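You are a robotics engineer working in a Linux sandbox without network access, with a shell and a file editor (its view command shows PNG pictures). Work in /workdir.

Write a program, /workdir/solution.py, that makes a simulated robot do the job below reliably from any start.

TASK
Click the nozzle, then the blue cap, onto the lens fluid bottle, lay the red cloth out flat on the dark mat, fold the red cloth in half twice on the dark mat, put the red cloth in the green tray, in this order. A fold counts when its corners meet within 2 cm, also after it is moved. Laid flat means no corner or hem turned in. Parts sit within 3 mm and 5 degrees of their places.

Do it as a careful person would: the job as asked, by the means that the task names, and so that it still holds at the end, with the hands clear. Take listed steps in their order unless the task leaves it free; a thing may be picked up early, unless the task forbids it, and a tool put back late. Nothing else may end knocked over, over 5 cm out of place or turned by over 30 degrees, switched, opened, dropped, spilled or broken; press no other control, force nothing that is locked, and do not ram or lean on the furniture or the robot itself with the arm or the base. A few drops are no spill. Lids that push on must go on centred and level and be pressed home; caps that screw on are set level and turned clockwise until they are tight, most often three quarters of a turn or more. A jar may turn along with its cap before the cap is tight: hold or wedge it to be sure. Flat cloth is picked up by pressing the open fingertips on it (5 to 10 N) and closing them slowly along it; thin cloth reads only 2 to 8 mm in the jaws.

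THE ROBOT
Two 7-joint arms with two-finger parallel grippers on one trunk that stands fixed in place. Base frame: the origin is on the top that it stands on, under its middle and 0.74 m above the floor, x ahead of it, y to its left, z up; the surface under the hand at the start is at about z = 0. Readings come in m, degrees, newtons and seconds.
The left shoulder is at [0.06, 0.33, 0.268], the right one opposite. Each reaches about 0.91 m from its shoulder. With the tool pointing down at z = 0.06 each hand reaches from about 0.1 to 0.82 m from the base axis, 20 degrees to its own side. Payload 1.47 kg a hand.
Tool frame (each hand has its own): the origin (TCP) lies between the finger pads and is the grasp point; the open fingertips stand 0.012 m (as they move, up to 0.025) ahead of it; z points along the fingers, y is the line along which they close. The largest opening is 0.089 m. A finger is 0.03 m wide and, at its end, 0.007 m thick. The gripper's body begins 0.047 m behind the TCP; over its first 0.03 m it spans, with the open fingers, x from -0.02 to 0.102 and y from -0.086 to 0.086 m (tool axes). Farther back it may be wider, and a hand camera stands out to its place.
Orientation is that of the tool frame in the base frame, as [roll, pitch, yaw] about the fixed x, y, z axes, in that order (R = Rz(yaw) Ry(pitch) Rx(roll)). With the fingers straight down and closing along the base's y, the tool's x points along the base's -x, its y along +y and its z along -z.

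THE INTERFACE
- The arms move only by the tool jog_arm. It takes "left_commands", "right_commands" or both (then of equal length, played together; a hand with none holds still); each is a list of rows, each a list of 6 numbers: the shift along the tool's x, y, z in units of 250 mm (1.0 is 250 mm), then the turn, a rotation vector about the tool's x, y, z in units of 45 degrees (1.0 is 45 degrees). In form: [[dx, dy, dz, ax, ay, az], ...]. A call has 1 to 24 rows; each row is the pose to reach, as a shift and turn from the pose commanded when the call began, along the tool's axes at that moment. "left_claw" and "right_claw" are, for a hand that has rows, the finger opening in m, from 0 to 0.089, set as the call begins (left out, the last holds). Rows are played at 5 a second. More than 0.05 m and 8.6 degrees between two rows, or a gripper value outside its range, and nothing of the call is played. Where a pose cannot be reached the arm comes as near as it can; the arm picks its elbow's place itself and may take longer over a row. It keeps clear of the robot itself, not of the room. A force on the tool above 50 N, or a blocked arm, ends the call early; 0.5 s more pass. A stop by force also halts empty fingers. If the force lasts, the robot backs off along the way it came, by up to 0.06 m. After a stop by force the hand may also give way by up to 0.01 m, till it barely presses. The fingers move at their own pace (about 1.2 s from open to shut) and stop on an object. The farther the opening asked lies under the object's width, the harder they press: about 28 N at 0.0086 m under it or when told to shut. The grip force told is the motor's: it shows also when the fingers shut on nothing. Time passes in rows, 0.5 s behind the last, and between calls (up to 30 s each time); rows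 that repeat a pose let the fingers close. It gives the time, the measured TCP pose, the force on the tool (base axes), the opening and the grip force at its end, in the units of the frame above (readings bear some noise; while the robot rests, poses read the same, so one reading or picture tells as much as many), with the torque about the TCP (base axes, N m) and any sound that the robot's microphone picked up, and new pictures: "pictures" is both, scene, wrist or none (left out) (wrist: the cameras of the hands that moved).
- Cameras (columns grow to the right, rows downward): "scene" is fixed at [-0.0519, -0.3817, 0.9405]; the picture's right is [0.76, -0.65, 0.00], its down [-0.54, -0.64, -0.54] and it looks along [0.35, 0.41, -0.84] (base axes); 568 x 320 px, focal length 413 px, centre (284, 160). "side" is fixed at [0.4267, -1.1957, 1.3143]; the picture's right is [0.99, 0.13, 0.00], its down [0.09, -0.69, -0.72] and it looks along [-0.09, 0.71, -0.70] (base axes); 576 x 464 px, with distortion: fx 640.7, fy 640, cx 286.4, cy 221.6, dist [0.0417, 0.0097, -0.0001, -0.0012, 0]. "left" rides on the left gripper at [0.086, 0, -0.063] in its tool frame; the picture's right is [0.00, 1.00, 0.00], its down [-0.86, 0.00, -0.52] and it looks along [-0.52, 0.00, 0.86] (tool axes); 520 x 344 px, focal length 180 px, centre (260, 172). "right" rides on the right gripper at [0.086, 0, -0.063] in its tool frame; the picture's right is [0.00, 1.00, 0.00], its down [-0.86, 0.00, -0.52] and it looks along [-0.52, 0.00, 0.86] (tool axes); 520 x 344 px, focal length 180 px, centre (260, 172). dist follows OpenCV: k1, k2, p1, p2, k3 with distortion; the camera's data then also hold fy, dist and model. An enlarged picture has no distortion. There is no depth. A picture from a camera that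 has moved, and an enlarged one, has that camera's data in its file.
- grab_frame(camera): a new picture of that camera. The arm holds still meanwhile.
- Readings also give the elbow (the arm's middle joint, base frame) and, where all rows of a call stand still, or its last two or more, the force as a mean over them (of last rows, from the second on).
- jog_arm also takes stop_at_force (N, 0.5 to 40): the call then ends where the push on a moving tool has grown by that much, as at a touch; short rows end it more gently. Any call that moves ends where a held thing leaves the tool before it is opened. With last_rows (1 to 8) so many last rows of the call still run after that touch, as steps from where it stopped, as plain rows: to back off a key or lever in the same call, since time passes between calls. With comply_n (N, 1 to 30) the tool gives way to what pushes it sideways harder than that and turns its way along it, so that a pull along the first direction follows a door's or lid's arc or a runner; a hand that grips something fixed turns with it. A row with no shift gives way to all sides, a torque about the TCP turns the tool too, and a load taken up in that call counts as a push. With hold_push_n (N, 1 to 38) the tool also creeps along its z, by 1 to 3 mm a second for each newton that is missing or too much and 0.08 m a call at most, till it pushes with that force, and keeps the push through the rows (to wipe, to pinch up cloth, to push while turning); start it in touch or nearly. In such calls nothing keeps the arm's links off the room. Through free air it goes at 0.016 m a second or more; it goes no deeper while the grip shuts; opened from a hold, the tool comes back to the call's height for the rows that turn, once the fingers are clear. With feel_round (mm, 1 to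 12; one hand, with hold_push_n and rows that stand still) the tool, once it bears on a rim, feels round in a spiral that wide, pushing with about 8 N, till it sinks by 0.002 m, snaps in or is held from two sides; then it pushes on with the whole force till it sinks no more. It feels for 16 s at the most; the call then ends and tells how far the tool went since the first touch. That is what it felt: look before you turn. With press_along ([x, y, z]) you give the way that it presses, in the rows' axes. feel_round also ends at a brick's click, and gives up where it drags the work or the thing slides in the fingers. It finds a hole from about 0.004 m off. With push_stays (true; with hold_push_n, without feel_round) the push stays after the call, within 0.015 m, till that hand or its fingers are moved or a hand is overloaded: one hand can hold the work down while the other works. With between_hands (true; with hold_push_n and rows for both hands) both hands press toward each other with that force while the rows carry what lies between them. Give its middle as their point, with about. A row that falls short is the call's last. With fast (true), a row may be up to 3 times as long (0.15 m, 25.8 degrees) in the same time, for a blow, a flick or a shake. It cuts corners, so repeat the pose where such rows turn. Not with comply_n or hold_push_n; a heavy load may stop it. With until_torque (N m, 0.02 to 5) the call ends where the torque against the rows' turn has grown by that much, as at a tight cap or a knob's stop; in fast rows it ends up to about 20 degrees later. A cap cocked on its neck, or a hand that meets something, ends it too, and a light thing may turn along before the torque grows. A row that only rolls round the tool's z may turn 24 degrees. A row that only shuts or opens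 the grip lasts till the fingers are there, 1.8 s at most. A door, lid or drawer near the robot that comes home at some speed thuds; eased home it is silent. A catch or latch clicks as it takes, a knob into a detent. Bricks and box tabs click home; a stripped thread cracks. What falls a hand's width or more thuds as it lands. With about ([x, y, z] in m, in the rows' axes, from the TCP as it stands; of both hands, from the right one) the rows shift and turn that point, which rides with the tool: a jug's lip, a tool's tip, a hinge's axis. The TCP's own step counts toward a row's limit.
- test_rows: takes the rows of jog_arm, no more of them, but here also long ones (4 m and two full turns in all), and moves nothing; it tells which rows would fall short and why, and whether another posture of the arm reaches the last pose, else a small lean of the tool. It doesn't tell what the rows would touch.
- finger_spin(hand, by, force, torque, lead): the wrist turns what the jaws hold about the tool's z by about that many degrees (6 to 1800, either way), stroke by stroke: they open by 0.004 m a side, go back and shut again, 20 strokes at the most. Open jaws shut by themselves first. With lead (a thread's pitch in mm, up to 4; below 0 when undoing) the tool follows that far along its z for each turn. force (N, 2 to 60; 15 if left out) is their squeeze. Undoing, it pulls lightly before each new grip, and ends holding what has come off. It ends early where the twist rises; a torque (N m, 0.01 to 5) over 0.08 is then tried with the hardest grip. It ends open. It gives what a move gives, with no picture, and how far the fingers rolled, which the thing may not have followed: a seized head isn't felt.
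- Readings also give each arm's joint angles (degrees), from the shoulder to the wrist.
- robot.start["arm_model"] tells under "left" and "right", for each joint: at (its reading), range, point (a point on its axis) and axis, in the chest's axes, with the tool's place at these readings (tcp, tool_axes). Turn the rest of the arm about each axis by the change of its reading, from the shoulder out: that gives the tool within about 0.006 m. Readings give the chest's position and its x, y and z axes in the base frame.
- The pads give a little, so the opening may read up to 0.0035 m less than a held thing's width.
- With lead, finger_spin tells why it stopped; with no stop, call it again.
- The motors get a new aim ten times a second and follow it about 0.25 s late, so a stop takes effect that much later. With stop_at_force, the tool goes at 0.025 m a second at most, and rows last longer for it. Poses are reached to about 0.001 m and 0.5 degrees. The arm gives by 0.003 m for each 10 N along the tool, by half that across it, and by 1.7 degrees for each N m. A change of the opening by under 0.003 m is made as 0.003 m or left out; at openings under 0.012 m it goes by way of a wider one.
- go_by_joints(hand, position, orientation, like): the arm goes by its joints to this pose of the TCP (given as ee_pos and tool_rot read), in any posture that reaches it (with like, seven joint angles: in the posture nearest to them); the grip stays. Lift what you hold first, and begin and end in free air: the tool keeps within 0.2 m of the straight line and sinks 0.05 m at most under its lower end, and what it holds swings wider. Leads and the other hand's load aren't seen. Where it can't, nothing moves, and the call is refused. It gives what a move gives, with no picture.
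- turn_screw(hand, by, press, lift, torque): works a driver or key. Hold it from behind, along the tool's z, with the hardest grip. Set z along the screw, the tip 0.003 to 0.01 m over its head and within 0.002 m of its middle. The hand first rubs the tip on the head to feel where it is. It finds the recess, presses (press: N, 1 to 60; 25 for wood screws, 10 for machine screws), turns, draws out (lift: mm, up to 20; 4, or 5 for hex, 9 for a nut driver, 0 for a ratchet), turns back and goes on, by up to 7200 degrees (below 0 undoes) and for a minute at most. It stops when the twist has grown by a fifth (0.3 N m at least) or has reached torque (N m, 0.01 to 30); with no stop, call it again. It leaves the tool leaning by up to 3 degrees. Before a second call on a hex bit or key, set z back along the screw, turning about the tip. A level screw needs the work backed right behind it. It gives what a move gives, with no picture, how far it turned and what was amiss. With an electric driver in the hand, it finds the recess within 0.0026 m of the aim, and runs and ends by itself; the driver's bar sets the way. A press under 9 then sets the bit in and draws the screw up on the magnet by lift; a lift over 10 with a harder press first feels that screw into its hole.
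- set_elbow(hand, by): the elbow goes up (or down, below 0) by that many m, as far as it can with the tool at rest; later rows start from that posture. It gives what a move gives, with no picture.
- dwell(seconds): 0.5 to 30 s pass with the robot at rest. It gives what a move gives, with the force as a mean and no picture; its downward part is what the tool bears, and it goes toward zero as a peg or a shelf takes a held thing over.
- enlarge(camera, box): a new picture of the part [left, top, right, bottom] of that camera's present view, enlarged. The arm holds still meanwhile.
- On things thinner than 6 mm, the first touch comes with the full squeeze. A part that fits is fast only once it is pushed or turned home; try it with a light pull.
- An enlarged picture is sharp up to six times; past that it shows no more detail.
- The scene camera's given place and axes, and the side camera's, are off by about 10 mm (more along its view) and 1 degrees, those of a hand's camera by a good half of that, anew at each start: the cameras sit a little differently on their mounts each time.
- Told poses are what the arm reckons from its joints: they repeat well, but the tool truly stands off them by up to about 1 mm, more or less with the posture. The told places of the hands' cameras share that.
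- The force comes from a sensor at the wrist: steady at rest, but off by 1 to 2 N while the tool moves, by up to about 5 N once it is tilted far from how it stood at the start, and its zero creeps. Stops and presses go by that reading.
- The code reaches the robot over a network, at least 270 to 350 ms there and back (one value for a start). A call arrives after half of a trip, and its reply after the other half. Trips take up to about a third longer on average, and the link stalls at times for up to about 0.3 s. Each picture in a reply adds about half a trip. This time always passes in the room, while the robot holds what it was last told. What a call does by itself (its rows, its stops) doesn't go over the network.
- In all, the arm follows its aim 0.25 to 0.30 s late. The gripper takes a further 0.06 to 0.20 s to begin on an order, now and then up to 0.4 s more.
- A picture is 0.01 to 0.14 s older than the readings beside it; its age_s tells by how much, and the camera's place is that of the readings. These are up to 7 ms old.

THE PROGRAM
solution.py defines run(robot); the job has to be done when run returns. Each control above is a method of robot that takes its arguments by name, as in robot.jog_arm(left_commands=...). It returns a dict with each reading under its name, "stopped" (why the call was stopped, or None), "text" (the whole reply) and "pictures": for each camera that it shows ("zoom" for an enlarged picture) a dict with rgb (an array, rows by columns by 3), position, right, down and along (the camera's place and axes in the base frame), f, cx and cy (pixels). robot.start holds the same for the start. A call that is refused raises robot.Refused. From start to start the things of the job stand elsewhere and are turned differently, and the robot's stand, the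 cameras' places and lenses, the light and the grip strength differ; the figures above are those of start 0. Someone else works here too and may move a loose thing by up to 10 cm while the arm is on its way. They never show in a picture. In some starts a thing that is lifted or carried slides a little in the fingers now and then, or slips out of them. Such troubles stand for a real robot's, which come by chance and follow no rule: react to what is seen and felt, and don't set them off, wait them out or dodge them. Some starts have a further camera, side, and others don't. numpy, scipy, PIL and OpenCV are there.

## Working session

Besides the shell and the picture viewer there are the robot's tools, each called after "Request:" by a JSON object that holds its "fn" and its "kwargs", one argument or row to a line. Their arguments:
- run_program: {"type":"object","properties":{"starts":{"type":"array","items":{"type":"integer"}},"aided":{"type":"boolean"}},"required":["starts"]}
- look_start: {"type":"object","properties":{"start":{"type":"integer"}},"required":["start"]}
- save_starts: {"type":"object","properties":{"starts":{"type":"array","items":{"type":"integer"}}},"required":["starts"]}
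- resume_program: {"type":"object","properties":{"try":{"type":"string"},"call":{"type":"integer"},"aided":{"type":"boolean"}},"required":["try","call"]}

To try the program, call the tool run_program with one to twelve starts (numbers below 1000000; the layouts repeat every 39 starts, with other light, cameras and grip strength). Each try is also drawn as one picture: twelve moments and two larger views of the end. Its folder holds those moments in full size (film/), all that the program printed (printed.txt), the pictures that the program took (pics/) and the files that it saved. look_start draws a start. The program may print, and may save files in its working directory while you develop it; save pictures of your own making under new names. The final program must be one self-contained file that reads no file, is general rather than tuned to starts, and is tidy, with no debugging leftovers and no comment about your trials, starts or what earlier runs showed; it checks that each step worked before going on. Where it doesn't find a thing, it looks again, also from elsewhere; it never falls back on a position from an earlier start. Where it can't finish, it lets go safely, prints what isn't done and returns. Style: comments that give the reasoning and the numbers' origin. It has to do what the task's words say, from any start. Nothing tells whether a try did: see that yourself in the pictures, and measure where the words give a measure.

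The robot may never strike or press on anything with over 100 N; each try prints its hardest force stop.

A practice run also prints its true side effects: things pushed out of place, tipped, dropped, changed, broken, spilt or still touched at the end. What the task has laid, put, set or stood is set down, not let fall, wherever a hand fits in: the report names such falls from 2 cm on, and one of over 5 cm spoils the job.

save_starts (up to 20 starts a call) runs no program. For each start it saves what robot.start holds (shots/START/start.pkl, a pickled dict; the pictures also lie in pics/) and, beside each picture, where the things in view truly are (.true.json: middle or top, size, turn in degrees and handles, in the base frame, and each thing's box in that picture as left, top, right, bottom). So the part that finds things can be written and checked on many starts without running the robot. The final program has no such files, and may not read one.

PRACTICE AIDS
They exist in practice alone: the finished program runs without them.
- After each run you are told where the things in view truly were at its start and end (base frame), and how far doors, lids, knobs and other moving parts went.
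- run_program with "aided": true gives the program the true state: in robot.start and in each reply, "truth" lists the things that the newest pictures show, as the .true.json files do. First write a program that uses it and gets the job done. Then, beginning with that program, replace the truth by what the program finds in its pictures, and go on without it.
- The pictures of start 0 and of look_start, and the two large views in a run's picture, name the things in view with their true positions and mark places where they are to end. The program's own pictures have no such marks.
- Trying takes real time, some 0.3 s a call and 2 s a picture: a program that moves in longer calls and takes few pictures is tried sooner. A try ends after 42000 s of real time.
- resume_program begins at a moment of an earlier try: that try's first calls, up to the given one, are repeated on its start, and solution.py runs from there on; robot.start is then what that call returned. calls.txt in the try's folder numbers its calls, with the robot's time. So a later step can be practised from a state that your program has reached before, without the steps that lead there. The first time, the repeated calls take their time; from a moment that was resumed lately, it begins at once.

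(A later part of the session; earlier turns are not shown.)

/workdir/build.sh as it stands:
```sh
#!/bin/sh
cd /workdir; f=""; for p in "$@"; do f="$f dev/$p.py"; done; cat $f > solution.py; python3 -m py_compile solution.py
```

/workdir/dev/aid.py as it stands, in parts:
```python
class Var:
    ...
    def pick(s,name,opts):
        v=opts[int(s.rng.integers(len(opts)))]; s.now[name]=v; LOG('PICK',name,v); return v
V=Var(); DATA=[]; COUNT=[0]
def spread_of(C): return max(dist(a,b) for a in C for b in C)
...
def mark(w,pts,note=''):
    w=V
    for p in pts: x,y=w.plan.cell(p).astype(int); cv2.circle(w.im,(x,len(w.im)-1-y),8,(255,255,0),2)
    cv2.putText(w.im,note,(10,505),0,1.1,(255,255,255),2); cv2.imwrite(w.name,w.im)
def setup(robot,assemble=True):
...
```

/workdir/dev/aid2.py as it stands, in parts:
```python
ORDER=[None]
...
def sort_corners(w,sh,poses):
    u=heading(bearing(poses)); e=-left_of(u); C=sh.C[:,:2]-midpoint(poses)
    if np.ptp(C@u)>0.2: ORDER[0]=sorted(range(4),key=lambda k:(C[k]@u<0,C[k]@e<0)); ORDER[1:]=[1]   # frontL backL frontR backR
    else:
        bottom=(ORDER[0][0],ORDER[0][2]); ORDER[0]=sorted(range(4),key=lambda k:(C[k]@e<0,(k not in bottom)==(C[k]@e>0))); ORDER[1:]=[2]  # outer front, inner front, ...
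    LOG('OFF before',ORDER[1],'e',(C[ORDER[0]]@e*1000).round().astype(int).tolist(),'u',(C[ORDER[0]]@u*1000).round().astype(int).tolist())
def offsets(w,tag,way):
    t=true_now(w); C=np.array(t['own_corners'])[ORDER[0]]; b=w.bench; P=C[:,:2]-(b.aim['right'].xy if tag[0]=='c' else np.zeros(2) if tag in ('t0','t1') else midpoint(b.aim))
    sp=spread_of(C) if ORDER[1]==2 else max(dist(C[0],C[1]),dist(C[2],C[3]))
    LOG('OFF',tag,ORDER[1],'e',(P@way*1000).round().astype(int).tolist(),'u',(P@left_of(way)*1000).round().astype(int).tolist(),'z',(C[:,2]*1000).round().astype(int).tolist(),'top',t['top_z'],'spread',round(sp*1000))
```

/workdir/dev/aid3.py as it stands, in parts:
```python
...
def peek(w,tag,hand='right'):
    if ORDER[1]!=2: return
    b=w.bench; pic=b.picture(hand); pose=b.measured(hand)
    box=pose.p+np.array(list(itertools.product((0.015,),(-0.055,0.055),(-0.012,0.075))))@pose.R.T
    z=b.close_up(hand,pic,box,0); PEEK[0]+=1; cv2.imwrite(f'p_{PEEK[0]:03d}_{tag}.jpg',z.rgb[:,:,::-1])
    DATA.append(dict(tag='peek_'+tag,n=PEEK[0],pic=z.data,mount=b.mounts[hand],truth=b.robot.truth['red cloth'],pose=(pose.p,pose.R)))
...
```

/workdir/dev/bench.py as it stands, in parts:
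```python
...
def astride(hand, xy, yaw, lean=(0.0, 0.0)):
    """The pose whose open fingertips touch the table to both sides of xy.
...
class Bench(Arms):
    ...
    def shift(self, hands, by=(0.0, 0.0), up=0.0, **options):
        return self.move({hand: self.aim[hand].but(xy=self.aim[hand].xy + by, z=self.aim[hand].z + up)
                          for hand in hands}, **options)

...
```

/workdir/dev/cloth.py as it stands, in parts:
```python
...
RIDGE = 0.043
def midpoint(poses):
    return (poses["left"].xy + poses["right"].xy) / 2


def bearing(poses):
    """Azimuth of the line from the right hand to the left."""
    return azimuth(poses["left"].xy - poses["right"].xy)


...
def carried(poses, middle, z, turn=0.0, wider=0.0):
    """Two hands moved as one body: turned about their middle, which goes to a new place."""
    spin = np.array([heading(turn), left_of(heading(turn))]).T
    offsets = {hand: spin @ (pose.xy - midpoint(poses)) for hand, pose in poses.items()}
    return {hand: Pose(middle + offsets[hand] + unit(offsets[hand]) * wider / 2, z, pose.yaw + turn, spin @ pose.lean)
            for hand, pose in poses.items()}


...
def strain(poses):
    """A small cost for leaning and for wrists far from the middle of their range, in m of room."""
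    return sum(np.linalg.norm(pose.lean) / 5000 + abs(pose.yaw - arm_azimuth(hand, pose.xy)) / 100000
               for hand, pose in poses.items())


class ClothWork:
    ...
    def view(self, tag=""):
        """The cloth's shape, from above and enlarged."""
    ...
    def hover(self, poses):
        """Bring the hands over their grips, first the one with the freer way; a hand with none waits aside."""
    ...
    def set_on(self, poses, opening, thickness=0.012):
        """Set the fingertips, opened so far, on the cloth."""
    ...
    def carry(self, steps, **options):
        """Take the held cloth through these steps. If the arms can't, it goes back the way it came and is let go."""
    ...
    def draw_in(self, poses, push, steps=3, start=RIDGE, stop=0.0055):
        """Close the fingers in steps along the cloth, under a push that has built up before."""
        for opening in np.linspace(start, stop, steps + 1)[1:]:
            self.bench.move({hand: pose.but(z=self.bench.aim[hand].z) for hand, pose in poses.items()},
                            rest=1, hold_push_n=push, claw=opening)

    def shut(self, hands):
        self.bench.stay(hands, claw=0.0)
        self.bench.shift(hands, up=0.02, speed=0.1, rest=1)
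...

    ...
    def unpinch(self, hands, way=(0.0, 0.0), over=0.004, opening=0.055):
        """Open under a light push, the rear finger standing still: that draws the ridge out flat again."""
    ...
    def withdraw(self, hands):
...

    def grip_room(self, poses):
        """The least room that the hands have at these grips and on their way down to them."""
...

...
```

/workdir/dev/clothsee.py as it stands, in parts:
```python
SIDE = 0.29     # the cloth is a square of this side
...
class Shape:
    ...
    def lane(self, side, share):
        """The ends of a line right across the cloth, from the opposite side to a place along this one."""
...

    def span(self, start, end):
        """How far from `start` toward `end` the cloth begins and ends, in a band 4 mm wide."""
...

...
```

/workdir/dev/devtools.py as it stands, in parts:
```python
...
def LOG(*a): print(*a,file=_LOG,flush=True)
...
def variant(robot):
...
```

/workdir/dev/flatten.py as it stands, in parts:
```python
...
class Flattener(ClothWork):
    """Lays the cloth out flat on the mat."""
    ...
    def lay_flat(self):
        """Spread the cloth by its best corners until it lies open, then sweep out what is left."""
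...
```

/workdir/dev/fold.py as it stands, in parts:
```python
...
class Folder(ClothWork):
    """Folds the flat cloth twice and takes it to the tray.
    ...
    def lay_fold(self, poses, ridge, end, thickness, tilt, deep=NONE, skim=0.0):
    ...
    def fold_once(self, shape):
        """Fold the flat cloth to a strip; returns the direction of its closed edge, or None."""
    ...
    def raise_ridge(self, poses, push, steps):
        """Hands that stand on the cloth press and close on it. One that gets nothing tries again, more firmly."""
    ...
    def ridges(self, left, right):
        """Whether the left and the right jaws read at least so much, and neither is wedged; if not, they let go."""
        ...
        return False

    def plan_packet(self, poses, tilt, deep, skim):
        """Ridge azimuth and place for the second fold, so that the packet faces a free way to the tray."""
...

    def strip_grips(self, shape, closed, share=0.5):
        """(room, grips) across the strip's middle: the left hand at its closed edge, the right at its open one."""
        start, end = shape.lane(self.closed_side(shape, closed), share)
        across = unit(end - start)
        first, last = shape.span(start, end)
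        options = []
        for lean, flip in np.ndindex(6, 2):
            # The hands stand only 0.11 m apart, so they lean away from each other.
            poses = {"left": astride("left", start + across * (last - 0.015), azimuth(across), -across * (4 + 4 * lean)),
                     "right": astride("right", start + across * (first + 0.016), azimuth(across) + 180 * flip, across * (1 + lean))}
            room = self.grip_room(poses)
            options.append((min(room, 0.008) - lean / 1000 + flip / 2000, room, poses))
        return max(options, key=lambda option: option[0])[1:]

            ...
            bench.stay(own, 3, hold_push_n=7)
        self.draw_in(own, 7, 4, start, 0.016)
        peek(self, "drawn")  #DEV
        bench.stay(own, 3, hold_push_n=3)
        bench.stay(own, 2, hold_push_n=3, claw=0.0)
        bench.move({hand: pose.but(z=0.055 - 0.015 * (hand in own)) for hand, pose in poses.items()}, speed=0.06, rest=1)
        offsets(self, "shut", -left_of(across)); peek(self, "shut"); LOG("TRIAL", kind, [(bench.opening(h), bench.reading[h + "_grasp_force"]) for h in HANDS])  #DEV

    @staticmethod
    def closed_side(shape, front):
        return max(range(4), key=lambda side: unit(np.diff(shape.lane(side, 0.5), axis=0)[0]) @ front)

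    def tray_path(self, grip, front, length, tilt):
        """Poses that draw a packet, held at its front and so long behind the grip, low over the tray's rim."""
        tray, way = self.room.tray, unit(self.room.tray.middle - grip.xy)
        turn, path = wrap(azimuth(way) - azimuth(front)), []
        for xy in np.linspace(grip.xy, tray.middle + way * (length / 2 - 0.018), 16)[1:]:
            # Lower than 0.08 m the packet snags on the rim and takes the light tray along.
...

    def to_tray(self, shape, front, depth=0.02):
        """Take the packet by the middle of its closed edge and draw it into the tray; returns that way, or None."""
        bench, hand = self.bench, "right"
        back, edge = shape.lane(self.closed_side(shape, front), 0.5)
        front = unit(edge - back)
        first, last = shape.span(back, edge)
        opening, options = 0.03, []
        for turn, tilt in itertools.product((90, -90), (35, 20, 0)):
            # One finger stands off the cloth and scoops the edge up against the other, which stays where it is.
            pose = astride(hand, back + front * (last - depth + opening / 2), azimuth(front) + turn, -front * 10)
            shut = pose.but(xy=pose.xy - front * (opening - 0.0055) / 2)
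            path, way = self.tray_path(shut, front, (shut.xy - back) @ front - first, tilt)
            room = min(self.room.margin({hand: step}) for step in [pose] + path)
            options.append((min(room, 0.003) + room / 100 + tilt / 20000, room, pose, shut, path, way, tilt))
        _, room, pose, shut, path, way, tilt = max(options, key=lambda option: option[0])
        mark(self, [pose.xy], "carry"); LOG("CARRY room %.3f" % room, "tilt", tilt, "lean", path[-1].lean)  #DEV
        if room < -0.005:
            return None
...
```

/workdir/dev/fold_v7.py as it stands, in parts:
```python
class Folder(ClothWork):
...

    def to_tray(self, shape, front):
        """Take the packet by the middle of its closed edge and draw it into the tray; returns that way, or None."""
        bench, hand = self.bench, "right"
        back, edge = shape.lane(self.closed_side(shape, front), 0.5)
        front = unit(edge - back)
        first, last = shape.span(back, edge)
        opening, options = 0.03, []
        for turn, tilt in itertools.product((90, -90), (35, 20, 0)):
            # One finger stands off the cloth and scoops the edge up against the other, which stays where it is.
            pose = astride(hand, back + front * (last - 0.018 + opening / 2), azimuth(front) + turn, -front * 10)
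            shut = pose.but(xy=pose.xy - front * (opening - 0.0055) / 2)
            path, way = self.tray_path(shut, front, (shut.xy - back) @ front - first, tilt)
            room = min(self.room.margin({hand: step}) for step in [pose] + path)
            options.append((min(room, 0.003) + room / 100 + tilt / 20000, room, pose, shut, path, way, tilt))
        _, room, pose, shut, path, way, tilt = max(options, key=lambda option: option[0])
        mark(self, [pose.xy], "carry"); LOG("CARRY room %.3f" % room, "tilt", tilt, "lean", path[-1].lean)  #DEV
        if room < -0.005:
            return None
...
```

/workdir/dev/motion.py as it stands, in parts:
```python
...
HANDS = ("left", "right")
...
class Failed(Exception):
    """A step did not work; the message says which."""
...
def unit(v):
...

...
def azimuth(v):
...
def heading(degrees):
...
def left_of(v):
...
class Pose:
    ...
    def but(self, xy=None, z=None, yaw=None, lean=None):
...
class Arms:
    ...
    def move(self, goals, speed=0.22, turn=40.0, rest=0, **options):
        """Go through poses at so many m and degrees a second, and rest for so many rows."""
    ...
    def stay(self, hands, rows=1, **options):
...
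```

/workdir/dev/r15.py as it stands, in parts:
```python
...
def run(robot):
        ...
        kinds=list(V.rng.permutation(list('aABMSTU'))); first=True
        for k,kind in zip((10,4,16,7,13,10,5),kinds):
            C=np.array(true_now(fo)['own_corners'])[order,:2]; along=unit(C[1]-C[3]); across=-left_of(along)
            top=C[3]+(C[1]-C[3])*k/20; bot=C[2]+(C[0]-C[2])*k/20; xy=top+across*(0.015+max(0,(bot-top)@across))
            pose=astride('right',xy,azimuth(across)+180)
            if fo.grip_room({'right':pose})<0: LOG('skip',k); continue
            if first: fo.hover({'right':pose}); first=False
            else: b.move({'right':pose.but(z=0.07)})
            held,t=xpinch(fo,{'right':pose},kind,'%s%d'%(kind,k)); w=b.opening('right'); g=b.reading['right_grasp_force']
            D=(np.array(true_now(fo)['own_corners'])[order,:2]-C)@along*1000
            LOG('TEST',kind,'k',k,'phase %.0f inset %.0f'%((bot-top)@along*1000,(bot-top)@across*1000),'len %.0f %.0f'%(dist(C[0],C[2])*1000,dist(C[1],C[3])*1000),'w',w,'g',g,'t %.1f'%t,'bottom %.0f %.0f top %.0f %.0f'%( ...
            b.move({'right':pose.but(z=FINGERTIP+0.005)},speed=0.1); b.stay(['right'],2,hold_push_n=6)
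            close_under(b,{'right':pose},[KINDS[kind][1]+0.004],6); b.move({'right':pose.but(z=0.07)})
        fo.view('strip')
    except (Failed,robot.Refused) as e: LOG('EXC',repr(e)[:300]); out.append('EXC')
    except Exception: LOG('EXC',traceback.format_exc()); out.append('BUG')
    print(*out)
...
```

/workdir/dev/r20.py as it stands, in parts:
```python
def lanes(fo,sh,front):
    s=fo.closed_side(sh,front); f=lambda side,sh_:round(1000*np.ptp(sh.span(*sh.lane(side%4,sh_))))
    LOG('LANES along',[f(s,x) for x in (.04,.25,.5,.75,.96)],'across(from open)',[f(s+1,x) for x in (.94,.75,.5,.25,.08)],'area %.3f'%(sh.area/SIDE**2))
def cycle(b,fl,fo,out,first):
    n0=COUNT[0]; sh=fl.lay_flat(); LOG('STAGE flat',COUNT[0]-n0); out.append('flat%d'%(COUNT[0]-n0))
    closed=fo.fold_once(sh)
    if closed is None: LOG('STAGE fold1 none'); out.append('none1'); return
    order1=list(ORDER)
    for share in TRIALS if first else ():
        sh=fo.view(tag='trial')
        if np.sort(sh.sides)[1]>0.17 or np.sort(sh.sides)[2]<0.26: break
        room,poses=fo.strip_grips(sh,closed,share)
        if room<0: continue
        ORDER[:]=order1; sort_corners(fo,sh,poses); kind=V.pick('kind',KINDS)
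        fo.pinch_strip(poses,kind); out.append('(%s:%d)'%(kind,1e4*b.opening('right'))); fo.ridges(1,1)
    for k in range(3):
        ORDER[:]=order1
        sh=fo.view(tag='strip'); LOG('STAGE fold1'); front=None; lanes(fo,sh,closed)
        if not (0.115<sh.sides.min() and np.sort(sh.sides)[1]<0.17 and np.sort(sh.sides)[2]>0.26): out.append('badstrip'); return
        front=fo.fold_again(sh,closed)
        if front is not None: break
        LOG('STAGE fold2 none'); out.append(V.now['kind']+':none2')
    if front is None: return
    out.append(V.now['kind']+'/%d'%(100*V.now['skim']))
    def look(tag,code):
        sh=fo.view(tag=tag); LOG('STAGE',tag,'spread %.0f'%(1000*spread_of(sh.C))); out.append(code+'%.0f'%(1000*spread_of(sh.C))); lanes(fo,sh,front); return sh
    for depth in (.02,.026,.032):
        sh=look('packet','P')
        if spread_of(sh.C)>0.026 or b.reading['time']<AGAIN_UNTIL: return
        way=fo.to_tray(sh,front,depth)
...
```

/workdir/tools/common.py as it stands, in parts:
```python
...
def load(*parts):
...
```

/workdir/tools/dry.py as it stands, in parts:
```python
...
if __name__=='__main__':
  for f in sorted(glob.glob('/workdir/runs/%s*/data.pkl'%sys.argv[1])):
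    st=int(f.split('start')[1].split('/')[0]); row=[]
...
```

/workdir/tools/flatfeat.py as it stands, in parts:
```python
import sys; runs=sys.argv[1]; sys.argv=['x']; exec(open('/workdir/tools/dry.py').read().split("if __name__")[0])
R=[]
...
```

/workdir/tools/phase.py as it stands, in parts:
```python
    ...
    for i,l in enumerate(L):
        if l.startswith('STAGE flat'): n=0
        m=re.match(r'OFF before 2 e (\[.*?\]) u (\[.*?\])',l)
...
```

```bash
cd /workdir; cp dev/fold.py dev/fold_v8.py; cp dev/fold_v7.py dev/fold.py
python3 - <<'E'
import re
p='dev/fold.py'; s=open(p).read()
a=s.index('    def strip_grips('); b=s.index('    @staticmethod\n    def closed_side')
s=s[:a]+'''    def strip_line(self, shape, closed, share=0.5):
        """The middles of the strip's open and closed edge."""
        start, end = shape.lane(self.closed_side(shape, closed), share)
        return [start + unit(end - start) * run for run in shape.span(start, end)]

    def strip_grips(self, shape, closed, overlap):
        """(room, grips) across the strip's middle: the left hand at its closed edge, the right at its open one."""
        hem, edge = self.strip_line(shape, closed)
        across, options = unit(edge - hem), []
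        for lean, flip in np.ndindex(6, 2):
            # The hands stand only 0.14 m apart, so the left one leans away.
            poses = {"left": astride("left", edge - across * 0.015, azimuth(across), -across * (2 + 4 * lean)),
                     "right": astride("right", hem + across * (overlap - 0.015), azimuth(across) + 180 * flip)}
            room = self.grip_room(poses)
            options.append((min(room, 0.008) - lean / 1000 + flip / 2000, room, poses))
        return max(options, key=lambda option: option[0])[1:]

    def bare_hem(self, shape, closed):
        """Gather the upper layer lightly near the open edge, which draws its hem back from the lower one."""
        bench = self.bench
        hem, edge = self.strip_line(shape, closed)
        across = unit(edge - hem)
        push, stop = V.pick("gather", ((1.2, 0.013), (1.2, 0.013), (2.5, 0.013), (1.2, 0.004)))
        pose = max((astride("right", hem + across * 0.044, azimuth(across) + turn) for turn in (90, -90)),
                   key=lambda pose: min(self.grip_room({"right": pose}), 0.01) - strain({"right": pose}))
        self.hover({"right": pose})
        self.set_on({"right": pose}, RIDGE)
        for opening in np.linspace(RIDGE, 0.013, 4)[1:]:
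            bench.move({"right": pose.but(xy=pose.xy + across * (RIDGE - opening) / 2, z=bench.aim["right"].z)},
                       rest=1, hold_push_n=push, claw=opening)
        if stop < 0.01:
            bench.stay(["right"], 2, hold_push_n=push, claw=0.0)
        offsets(self, "gathered", -left_of(across)); peek(self, "gathered")  #DEV
        if stop < 0.01:
            bench.shift(["right"], up=0.004, rest=1); bench.stay(["right"], 2, claw=0.016)
        self.withdraw(["right"])

    def fold_again(self, shape, closed):
        """Fold the strip to a packet; returns the direction of the new closed edge, or None."""
        order = list(ORDER); sort_corners(self, shape, self.strip_grips(shape, closed, 0.007)[1])  #DEV
        self.bare_hem(shape, closed)
        shape = self.view(tag="bared")
        room, poses = self.strip_grips(shape, closed, V.pick("overlap", (0.004, 0.007)))
        plan = next(filter(None, (self.plan_packet(poses, tilt) for tilt in (40, 25, 15, 0))), None)
        LOG("FOLD2", "room %.3f" % room, "lean", [p.lean.round() for p in poses.values()], "ridge %.0f" % bearing(poses)); ORDER[:] = order; sort_corners(self, shape, poses)  #DEV
        if room < -0.003 or plan is None:
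            return None
        mark(self, [p.xy for p in poses.values()], "fold2")  #DEV
        self.hover(poses)
        self.set_on(poses, RIDGE)
        peek(self, "set")  #DEV
        self.raise_ridge(poses, 7, 3)
        offsets(self, "drawn", heading(bearing(poses) - 90)); peek(self, "drawn")  #DEV
        self.shut(HANDS)
        if not self.ridges(0.0008, 0.0008):
            return None
        self.carry([carried(poses, midpoint(poses), 0.085)], speed=0.08, rest=1)
        offsets(self, "tent", heading(bearing(poses) - 90)); peek(self, "tent")  #DEV
        return self.lay_fold(poses, *plan)

'''+s[b:]
s=s.replace('def to_tray(self, shape, front):','def to_tray(self, shape, front, depth=0.02):').replace('(last - 0.018 + opening / 2)','(last - depth + opening / 2)')
open(p,'w').write(s)
E
cat > dev/r21.py <<'E'
def lanes(fo,sh,front):
    s=fo.closed_side(sh,front); f=lambda side,sh_:round(1000*np.ptp(sh.span(*sh.lane(side%4,sh_))))
    LOG('LANES along',[f(s,x) for x in (.04,.25,.5,.75,.96)],'across(from open)',[f(s+1,x) for x in (.94,.75,.5,.25,.08)],'area %.3f'%(sh.area/SIDE**2))
def trial(b,fo,closed,share,kind,order1):
    sh=fo.view(tag='trial')
    if np.sort(sh.sides)[1]>0.175 or np.sort(sh.sides)[2]<0.24: return None
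    hem,edge=fo.strip_line(sh,closed,share); across=unit(edge-hem); R=['right']
    inset={'edge':-0.009,'deep':0.037}.get(kind,0.013)
    pose=max((astride('right',hem+across*inset,azimuth(across)+t) for t in (180,0)),key=lambda p:min(fo.grip_room({'right':p}),0.005)); own={'right':pose}
    if fo.grip_room(own)<0: return 'x'
    ORDER[:]=order1; sort_corners(fo,sh,{'right':pose,'left':pose.but(xy=pose.xy+across*0.11)})
    fo.hover(own); fo.set_on(own,RIDGE); b.stay(R,3,hold_push_n=8)
    stop={'off24':.024,'off16':.016,'soft':.026,'step':.022,'hard':.022}.get(kind,.0055)
    fo.draw_in(own,8,2 if stop>.01 else 3,RIDGE,stop)
    if kind in('off24','off16','step','hard'):
        b.stay(R,6,hold_push_n=1); b.shift(R,up=0.0015,rest=1)
    if kind=='soft':
        b.stay(R,6,hold_push_n=1.5); b.stay(R,2,hold_push_n=1.5,claw=0.0)
    elif kind in('step','hard'):
        b.stay(R,3,claw=.012 if kind=='step' else .009); F=6 if kind=='step' else 20
        b.stay(R,5,hold_push_n=F); b.stay(R,2,hold_push_n=F,claw=0.0)
    else: b.stay(R,claw=0.0)
    b.move({'right':pose.but(z=0.045)},speed=0.06,rest=1); w=b.opening('right')
    LOG('TRIAL',kind,share,w,b.reading['right_grasp_force']); peek(fo,'%s%d'%(kind,1e4*w))
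    fo.unpinch(R,over=0.006,opening=0.045); return '%s:%d'%(kind,1e4*w)
KINDS=['off24','off16','soft','step','hard','edge','deep']
def cycle(b,fl,fo,out,mode):
    n0=COUNT[0]; sh=fl.lay_flat(); LOG('STAGE flat',COUNT[0]-n0); out.append('flat%d'%(COUNT[0]-n0))
    closed=fo.fold_once(sh)
    if closed is None: LOG('STAGE fold1 none'); out.append('none1'); return
    order1=list(ORDER)
    if mode=='trials':
        kinds=list(V.rng.permutation(KINDS))*2
        for share,kind in zip((.5,.7,.3,.85,.15)*2,kinds):
            if b.reading['time']>UNTIL: break
            r=trial(b,fo,closed,share,kind,order1)
            if r is None: break
            out.append(r)
        return True
    for k in range(2):
        ORDER[:]=order1
        sh=fo.view(tag='strip'); LOG('STAGE fold1'); front=None; lanes(fo,sh,closed)
        if not (0.115<sh.sides.min() and np.sort(sh.sides)[1]<0.17 and np.sort(sh.sides)[2]>0.26): out.append('badstrip'); return
        front=fo.fold_again(sh,closed)
        if front is not None: break
        LOG('STAGE fold2 none'); out.append('none2')
    if front is None: return True
    out.append('%s/%s'%(V.now['gather'],V.now['overlap']))
    def look(tag,code):
        sh=fo.view(tag=tag); LOG('STAGE',tag,'spread %.0f'%(1000*spread_of(sh.C))); out.append(code+'%.0f'%(1000*spread_of(sh.C))); lanes(fo,sh,front); return sh
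    for depth in (.02,.026,.032):
        sh=look('packet','P')
        if spread_of(sh.C)>0.035: return True
        way=fo.to_tray(sh,front,depth)
        if way is not None: break
        out.append('nocarry')
    else: return True
    front=way; sh=look('tray','T'); return True
def run(robot):
    out=[]
    try:
        b=setup(robot,ASSEMBLE); fl=Flattener(b); fo=Folder(b); LOG('PLACE',fl.place)
        mode='trials' if variant(robot) in TRIAL_STARTS else 'bare'
        while True:
            try:
                if cycle(b,fl,fo,out,mode): break
            except Setback as e: LOG('SETBACK',e); out.append('setback')
            out.append('|')
    except (Failed,robot.Refused) as e: LOG('EXC',repr(e)[:300]); out.append('EXC')
    except Exception: LOG('EXC',traceback.format_exc()); out.append('BUG')
    pickle.dump(DATA,open('data.pkl','wb')); print(*out)
_improve=Flattener.improve
def improve(s,shape):
    if s.bench.reading['time']>FLAT_UNTIL: raise Failed('time')
    return _improve(s,shape)
Flattener.improve=improve
ROUNDS=60; ASSEMBLE=False; FLAT_UNTIL=520; UNTIL=620
E
cat tools/dry.py; ls shots | head -50; for r in 047 048; do for d in runs/${r}_start*; do echo -n "$d: "; grep -m1 "STAGE flat" $d/log.txt; done; done
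```

```text
import sys,json,glob,time,os,pickle,collections
os.chdir('/tmp'); g={}; exec(open('/workdir/solution.py').read(),g); globals().update(g)
out=[]; g['LOG']=lambda *a:out.append(' '.join(map(str,a)))
for n in ('mark','offsets','sort_corners','keep','peek'): g[n]=lambda *a,**k:None
g['ORDER'][:]=[None,1]
class Dry(Bench):
    def __init__(s,start):
        T={}
        for f in glob.glob(f'/workdir/shots/{start%39}/pics/*.true.json'):
            for t in json.load(open(f))['things']: T[t['name']]=t
        r=s.room=Room(); r.mat=Rectangle(T['dark mat']['top'][:2],0,(0.45,0.5)); r.tray=Rectangle(T['green tray']['centre'][:2],T['green tray']['yaw'],(0.222,0.222)); r.things=dict(bottle=np.array(T['lens fluid bottle']['centre'][:2]),cloth=0)
        s.parking={'left':Pose((0.26,max(0.48,r.mat.middle[1]+0.36)),0.28,10),'right':Pose((0.33,-0.27),0.30,0)}; s.aim=dict(s.parking); s.worst=1; s.reading=collections.defaultdict(float)
    def play(s,paths,claw=None,**o):
        for i in range(0,len(next(iter(paths.values()))),2):
            m=s.room.margin({**s.aim,**{h:p[i] for h,p in paths.items()}})
            if m<s.worst: s.worst=m; s.at={h:(p[i].p.round(2),round(p[i].yaw)) for h,p in paths.items()}
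        for h,p in paths.items(): s.aim[h]=p[-1]
        return True
    def go(s,h,p): s.aim[h]=p; return True
    def can_go(s,g): return True
    def touch(s,h,p,t=0): s.aim[h]=p
    def opening(s,h): return 0.003
if __name__=='__main__':
  for f in sorted(glob.glob('/workdir/runs/%s*/data.pkl'%sys.argv[1])):
    st=int(f.split('start')[1].split('/')[0]); row=[]
    for d in pickle.load(open(f,'rb')):
        if 'mid' not in d: continue
        b=Dry(st); sh=find_cloth(Picture(d['pic'],d['mount']),b.room.mat,d['mid'],0.26); C=np.array(d['truth']['own_corners'])
        for t in sh.tips: q=np.linalg.norm(C[:,:2]-t.xy,axis=1); t.k=int(np.argmin(q)) if q.min()<0.011 else None
        b=Dry(st); fl=Flattener(b); fo=Folder(b); out.clear(); V.now['stand']=True; t0=time.time()
        if d['tag']=='strip': r=('F2' if fo.fold_again(sh,heading(35)) is not None else 'noF2')
        elif d['tag']=='packet': r=('T'+[l for l in out if l.startswith('CARRY')][0][10:] if fo.to_tray(sh,heading(-60)) is not None else 'noT')
        elif d['tag']=='flat':
            it=iter([sh]); fl.view=lambda tag:next(it)
            try: fl.lay_flat(); r='F1' if fo.fold_once(sh) is not None else 'noF1'
            except StopIteration:
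                p=[l for l in out if l.startswith(('PAIR','SWEEP','SLIDE'))]; r=('sw'+'x'*(len(p)-1) if p[-1].startswith('SW') else 'SLIDE' if p[-1].startswith('SL') else 'p'+''.join(x[0] for x in p[-1].split()[1:3])+('o' if 'True' in p[-1] else '')) if p else 'fetch'
        else: continue
        if len(row)>15 and r[0] in 'ps': continue
        row.append('%.2f:%s%s%s'%(d['truth']['lies_open'],r,'{%d}'%(time.time()-t0) if time.time()-t0>4 else '','(%d)'%(b.worst*1000) if b.worst<-0.005 else ''))
        if b.worst<-0.008 and len(sys.argv)>2: print('    ',row[-1],b.at)
    print(st,*row)
0
1
10
11
12
13
14
15
16
17
18
19
2
20
21
22
23
24
25
26
27
28
29
3
30
31
32
33
34
35
36
37
38
39
4
5
6
7
8
9
runs/047_start11: STAGE flat 9
runs/047_start12: runs/047_start14: STAGE flat 17
runs/047_start19: STAGE flat 8
runs/047_start21: STAGE flat 15
runs/047_start22: runs/047_start23: STAGE flat 11
runs/047_start25: STAGE flat 9
runs/047_start26: STAGE flat 6
runs/047_start28: runs/047_start3: STAGE flat 6
runs/047_start7: STAGE flat 8
runs/048_start1: STAGE flat 6
runs/048_start10: STAGE flat 5
runs/048_start13: runs/048_start15: STAGE flat 6
runs/048_start17: STAGE flat 16
runs/048_start18: STAGE flat 7
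runs/048_start2: STAGE flat 5
runs/048_start4: STAGE flat 7
runs/048_start5: runs/048_start6: STAGE flat 7
runs/048_start8: STAGE flat 14
runs/048_start9: STAGE flat 5
```

```bash
cd /workdir; python3 - <<'E'
import pickle
v=[]
for s in (26,3,7,19,15):
    r=pickle.load(open(f'shots/{s}/start.pkl','rb')); v.append(int(abs(r['right_ee_pos'][0]*1e4+r['left_ee_pos'][1]*1e4)))
print(v,[int(abs((r:=pickle.load(open(f'shots/{s}/start.pkl','rb')))['right_ee_pos'][0]*1e4+r['left_ee_pos'][1]*1e4)) for s in (1,10,18,2,4,6,9)])
open('dev/r21.py','a').write('TRIAL_STARTS=%s\n'%v)
E
./build.sh motion vision space clothsee things bench assemble cloth flatten fold devtools aid aid2 aid3 r21
sed -i "s/        if d\['tag'\]=='strip': r=/        fo.view=lambda tag:sh\n        if d['tag']=='strip': r=/" tools/dry.py
cat > /tmp/d2.py <<'E'
import sys; sys.argv=['x','048','v']
src=open('/workdir/tools/dry.py').read().replace("if 'mid' not in d: continue","if 'mid' not in d or d['tag']!='strip': continue")
exec(src)
E
python3 /tmp/d2.py
```

```text
[4969, 4904, 4545, 5062, 4194] [4479, 2640, 4086, 4170, 4456, 2924, 4007]
1 0.44:F2 0.52:F2
10 0.47:F2 0.51:F2
13
15 0.42:F2
17 0.45:F2 0.51:F2
18 0.45:F2
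2 0.45:F2 0.52:F2
4 0.46:F2
5
6 0.46:F2 0.51:F2 0.50:F2
8 0.45:F2
9 0.46:F2
```

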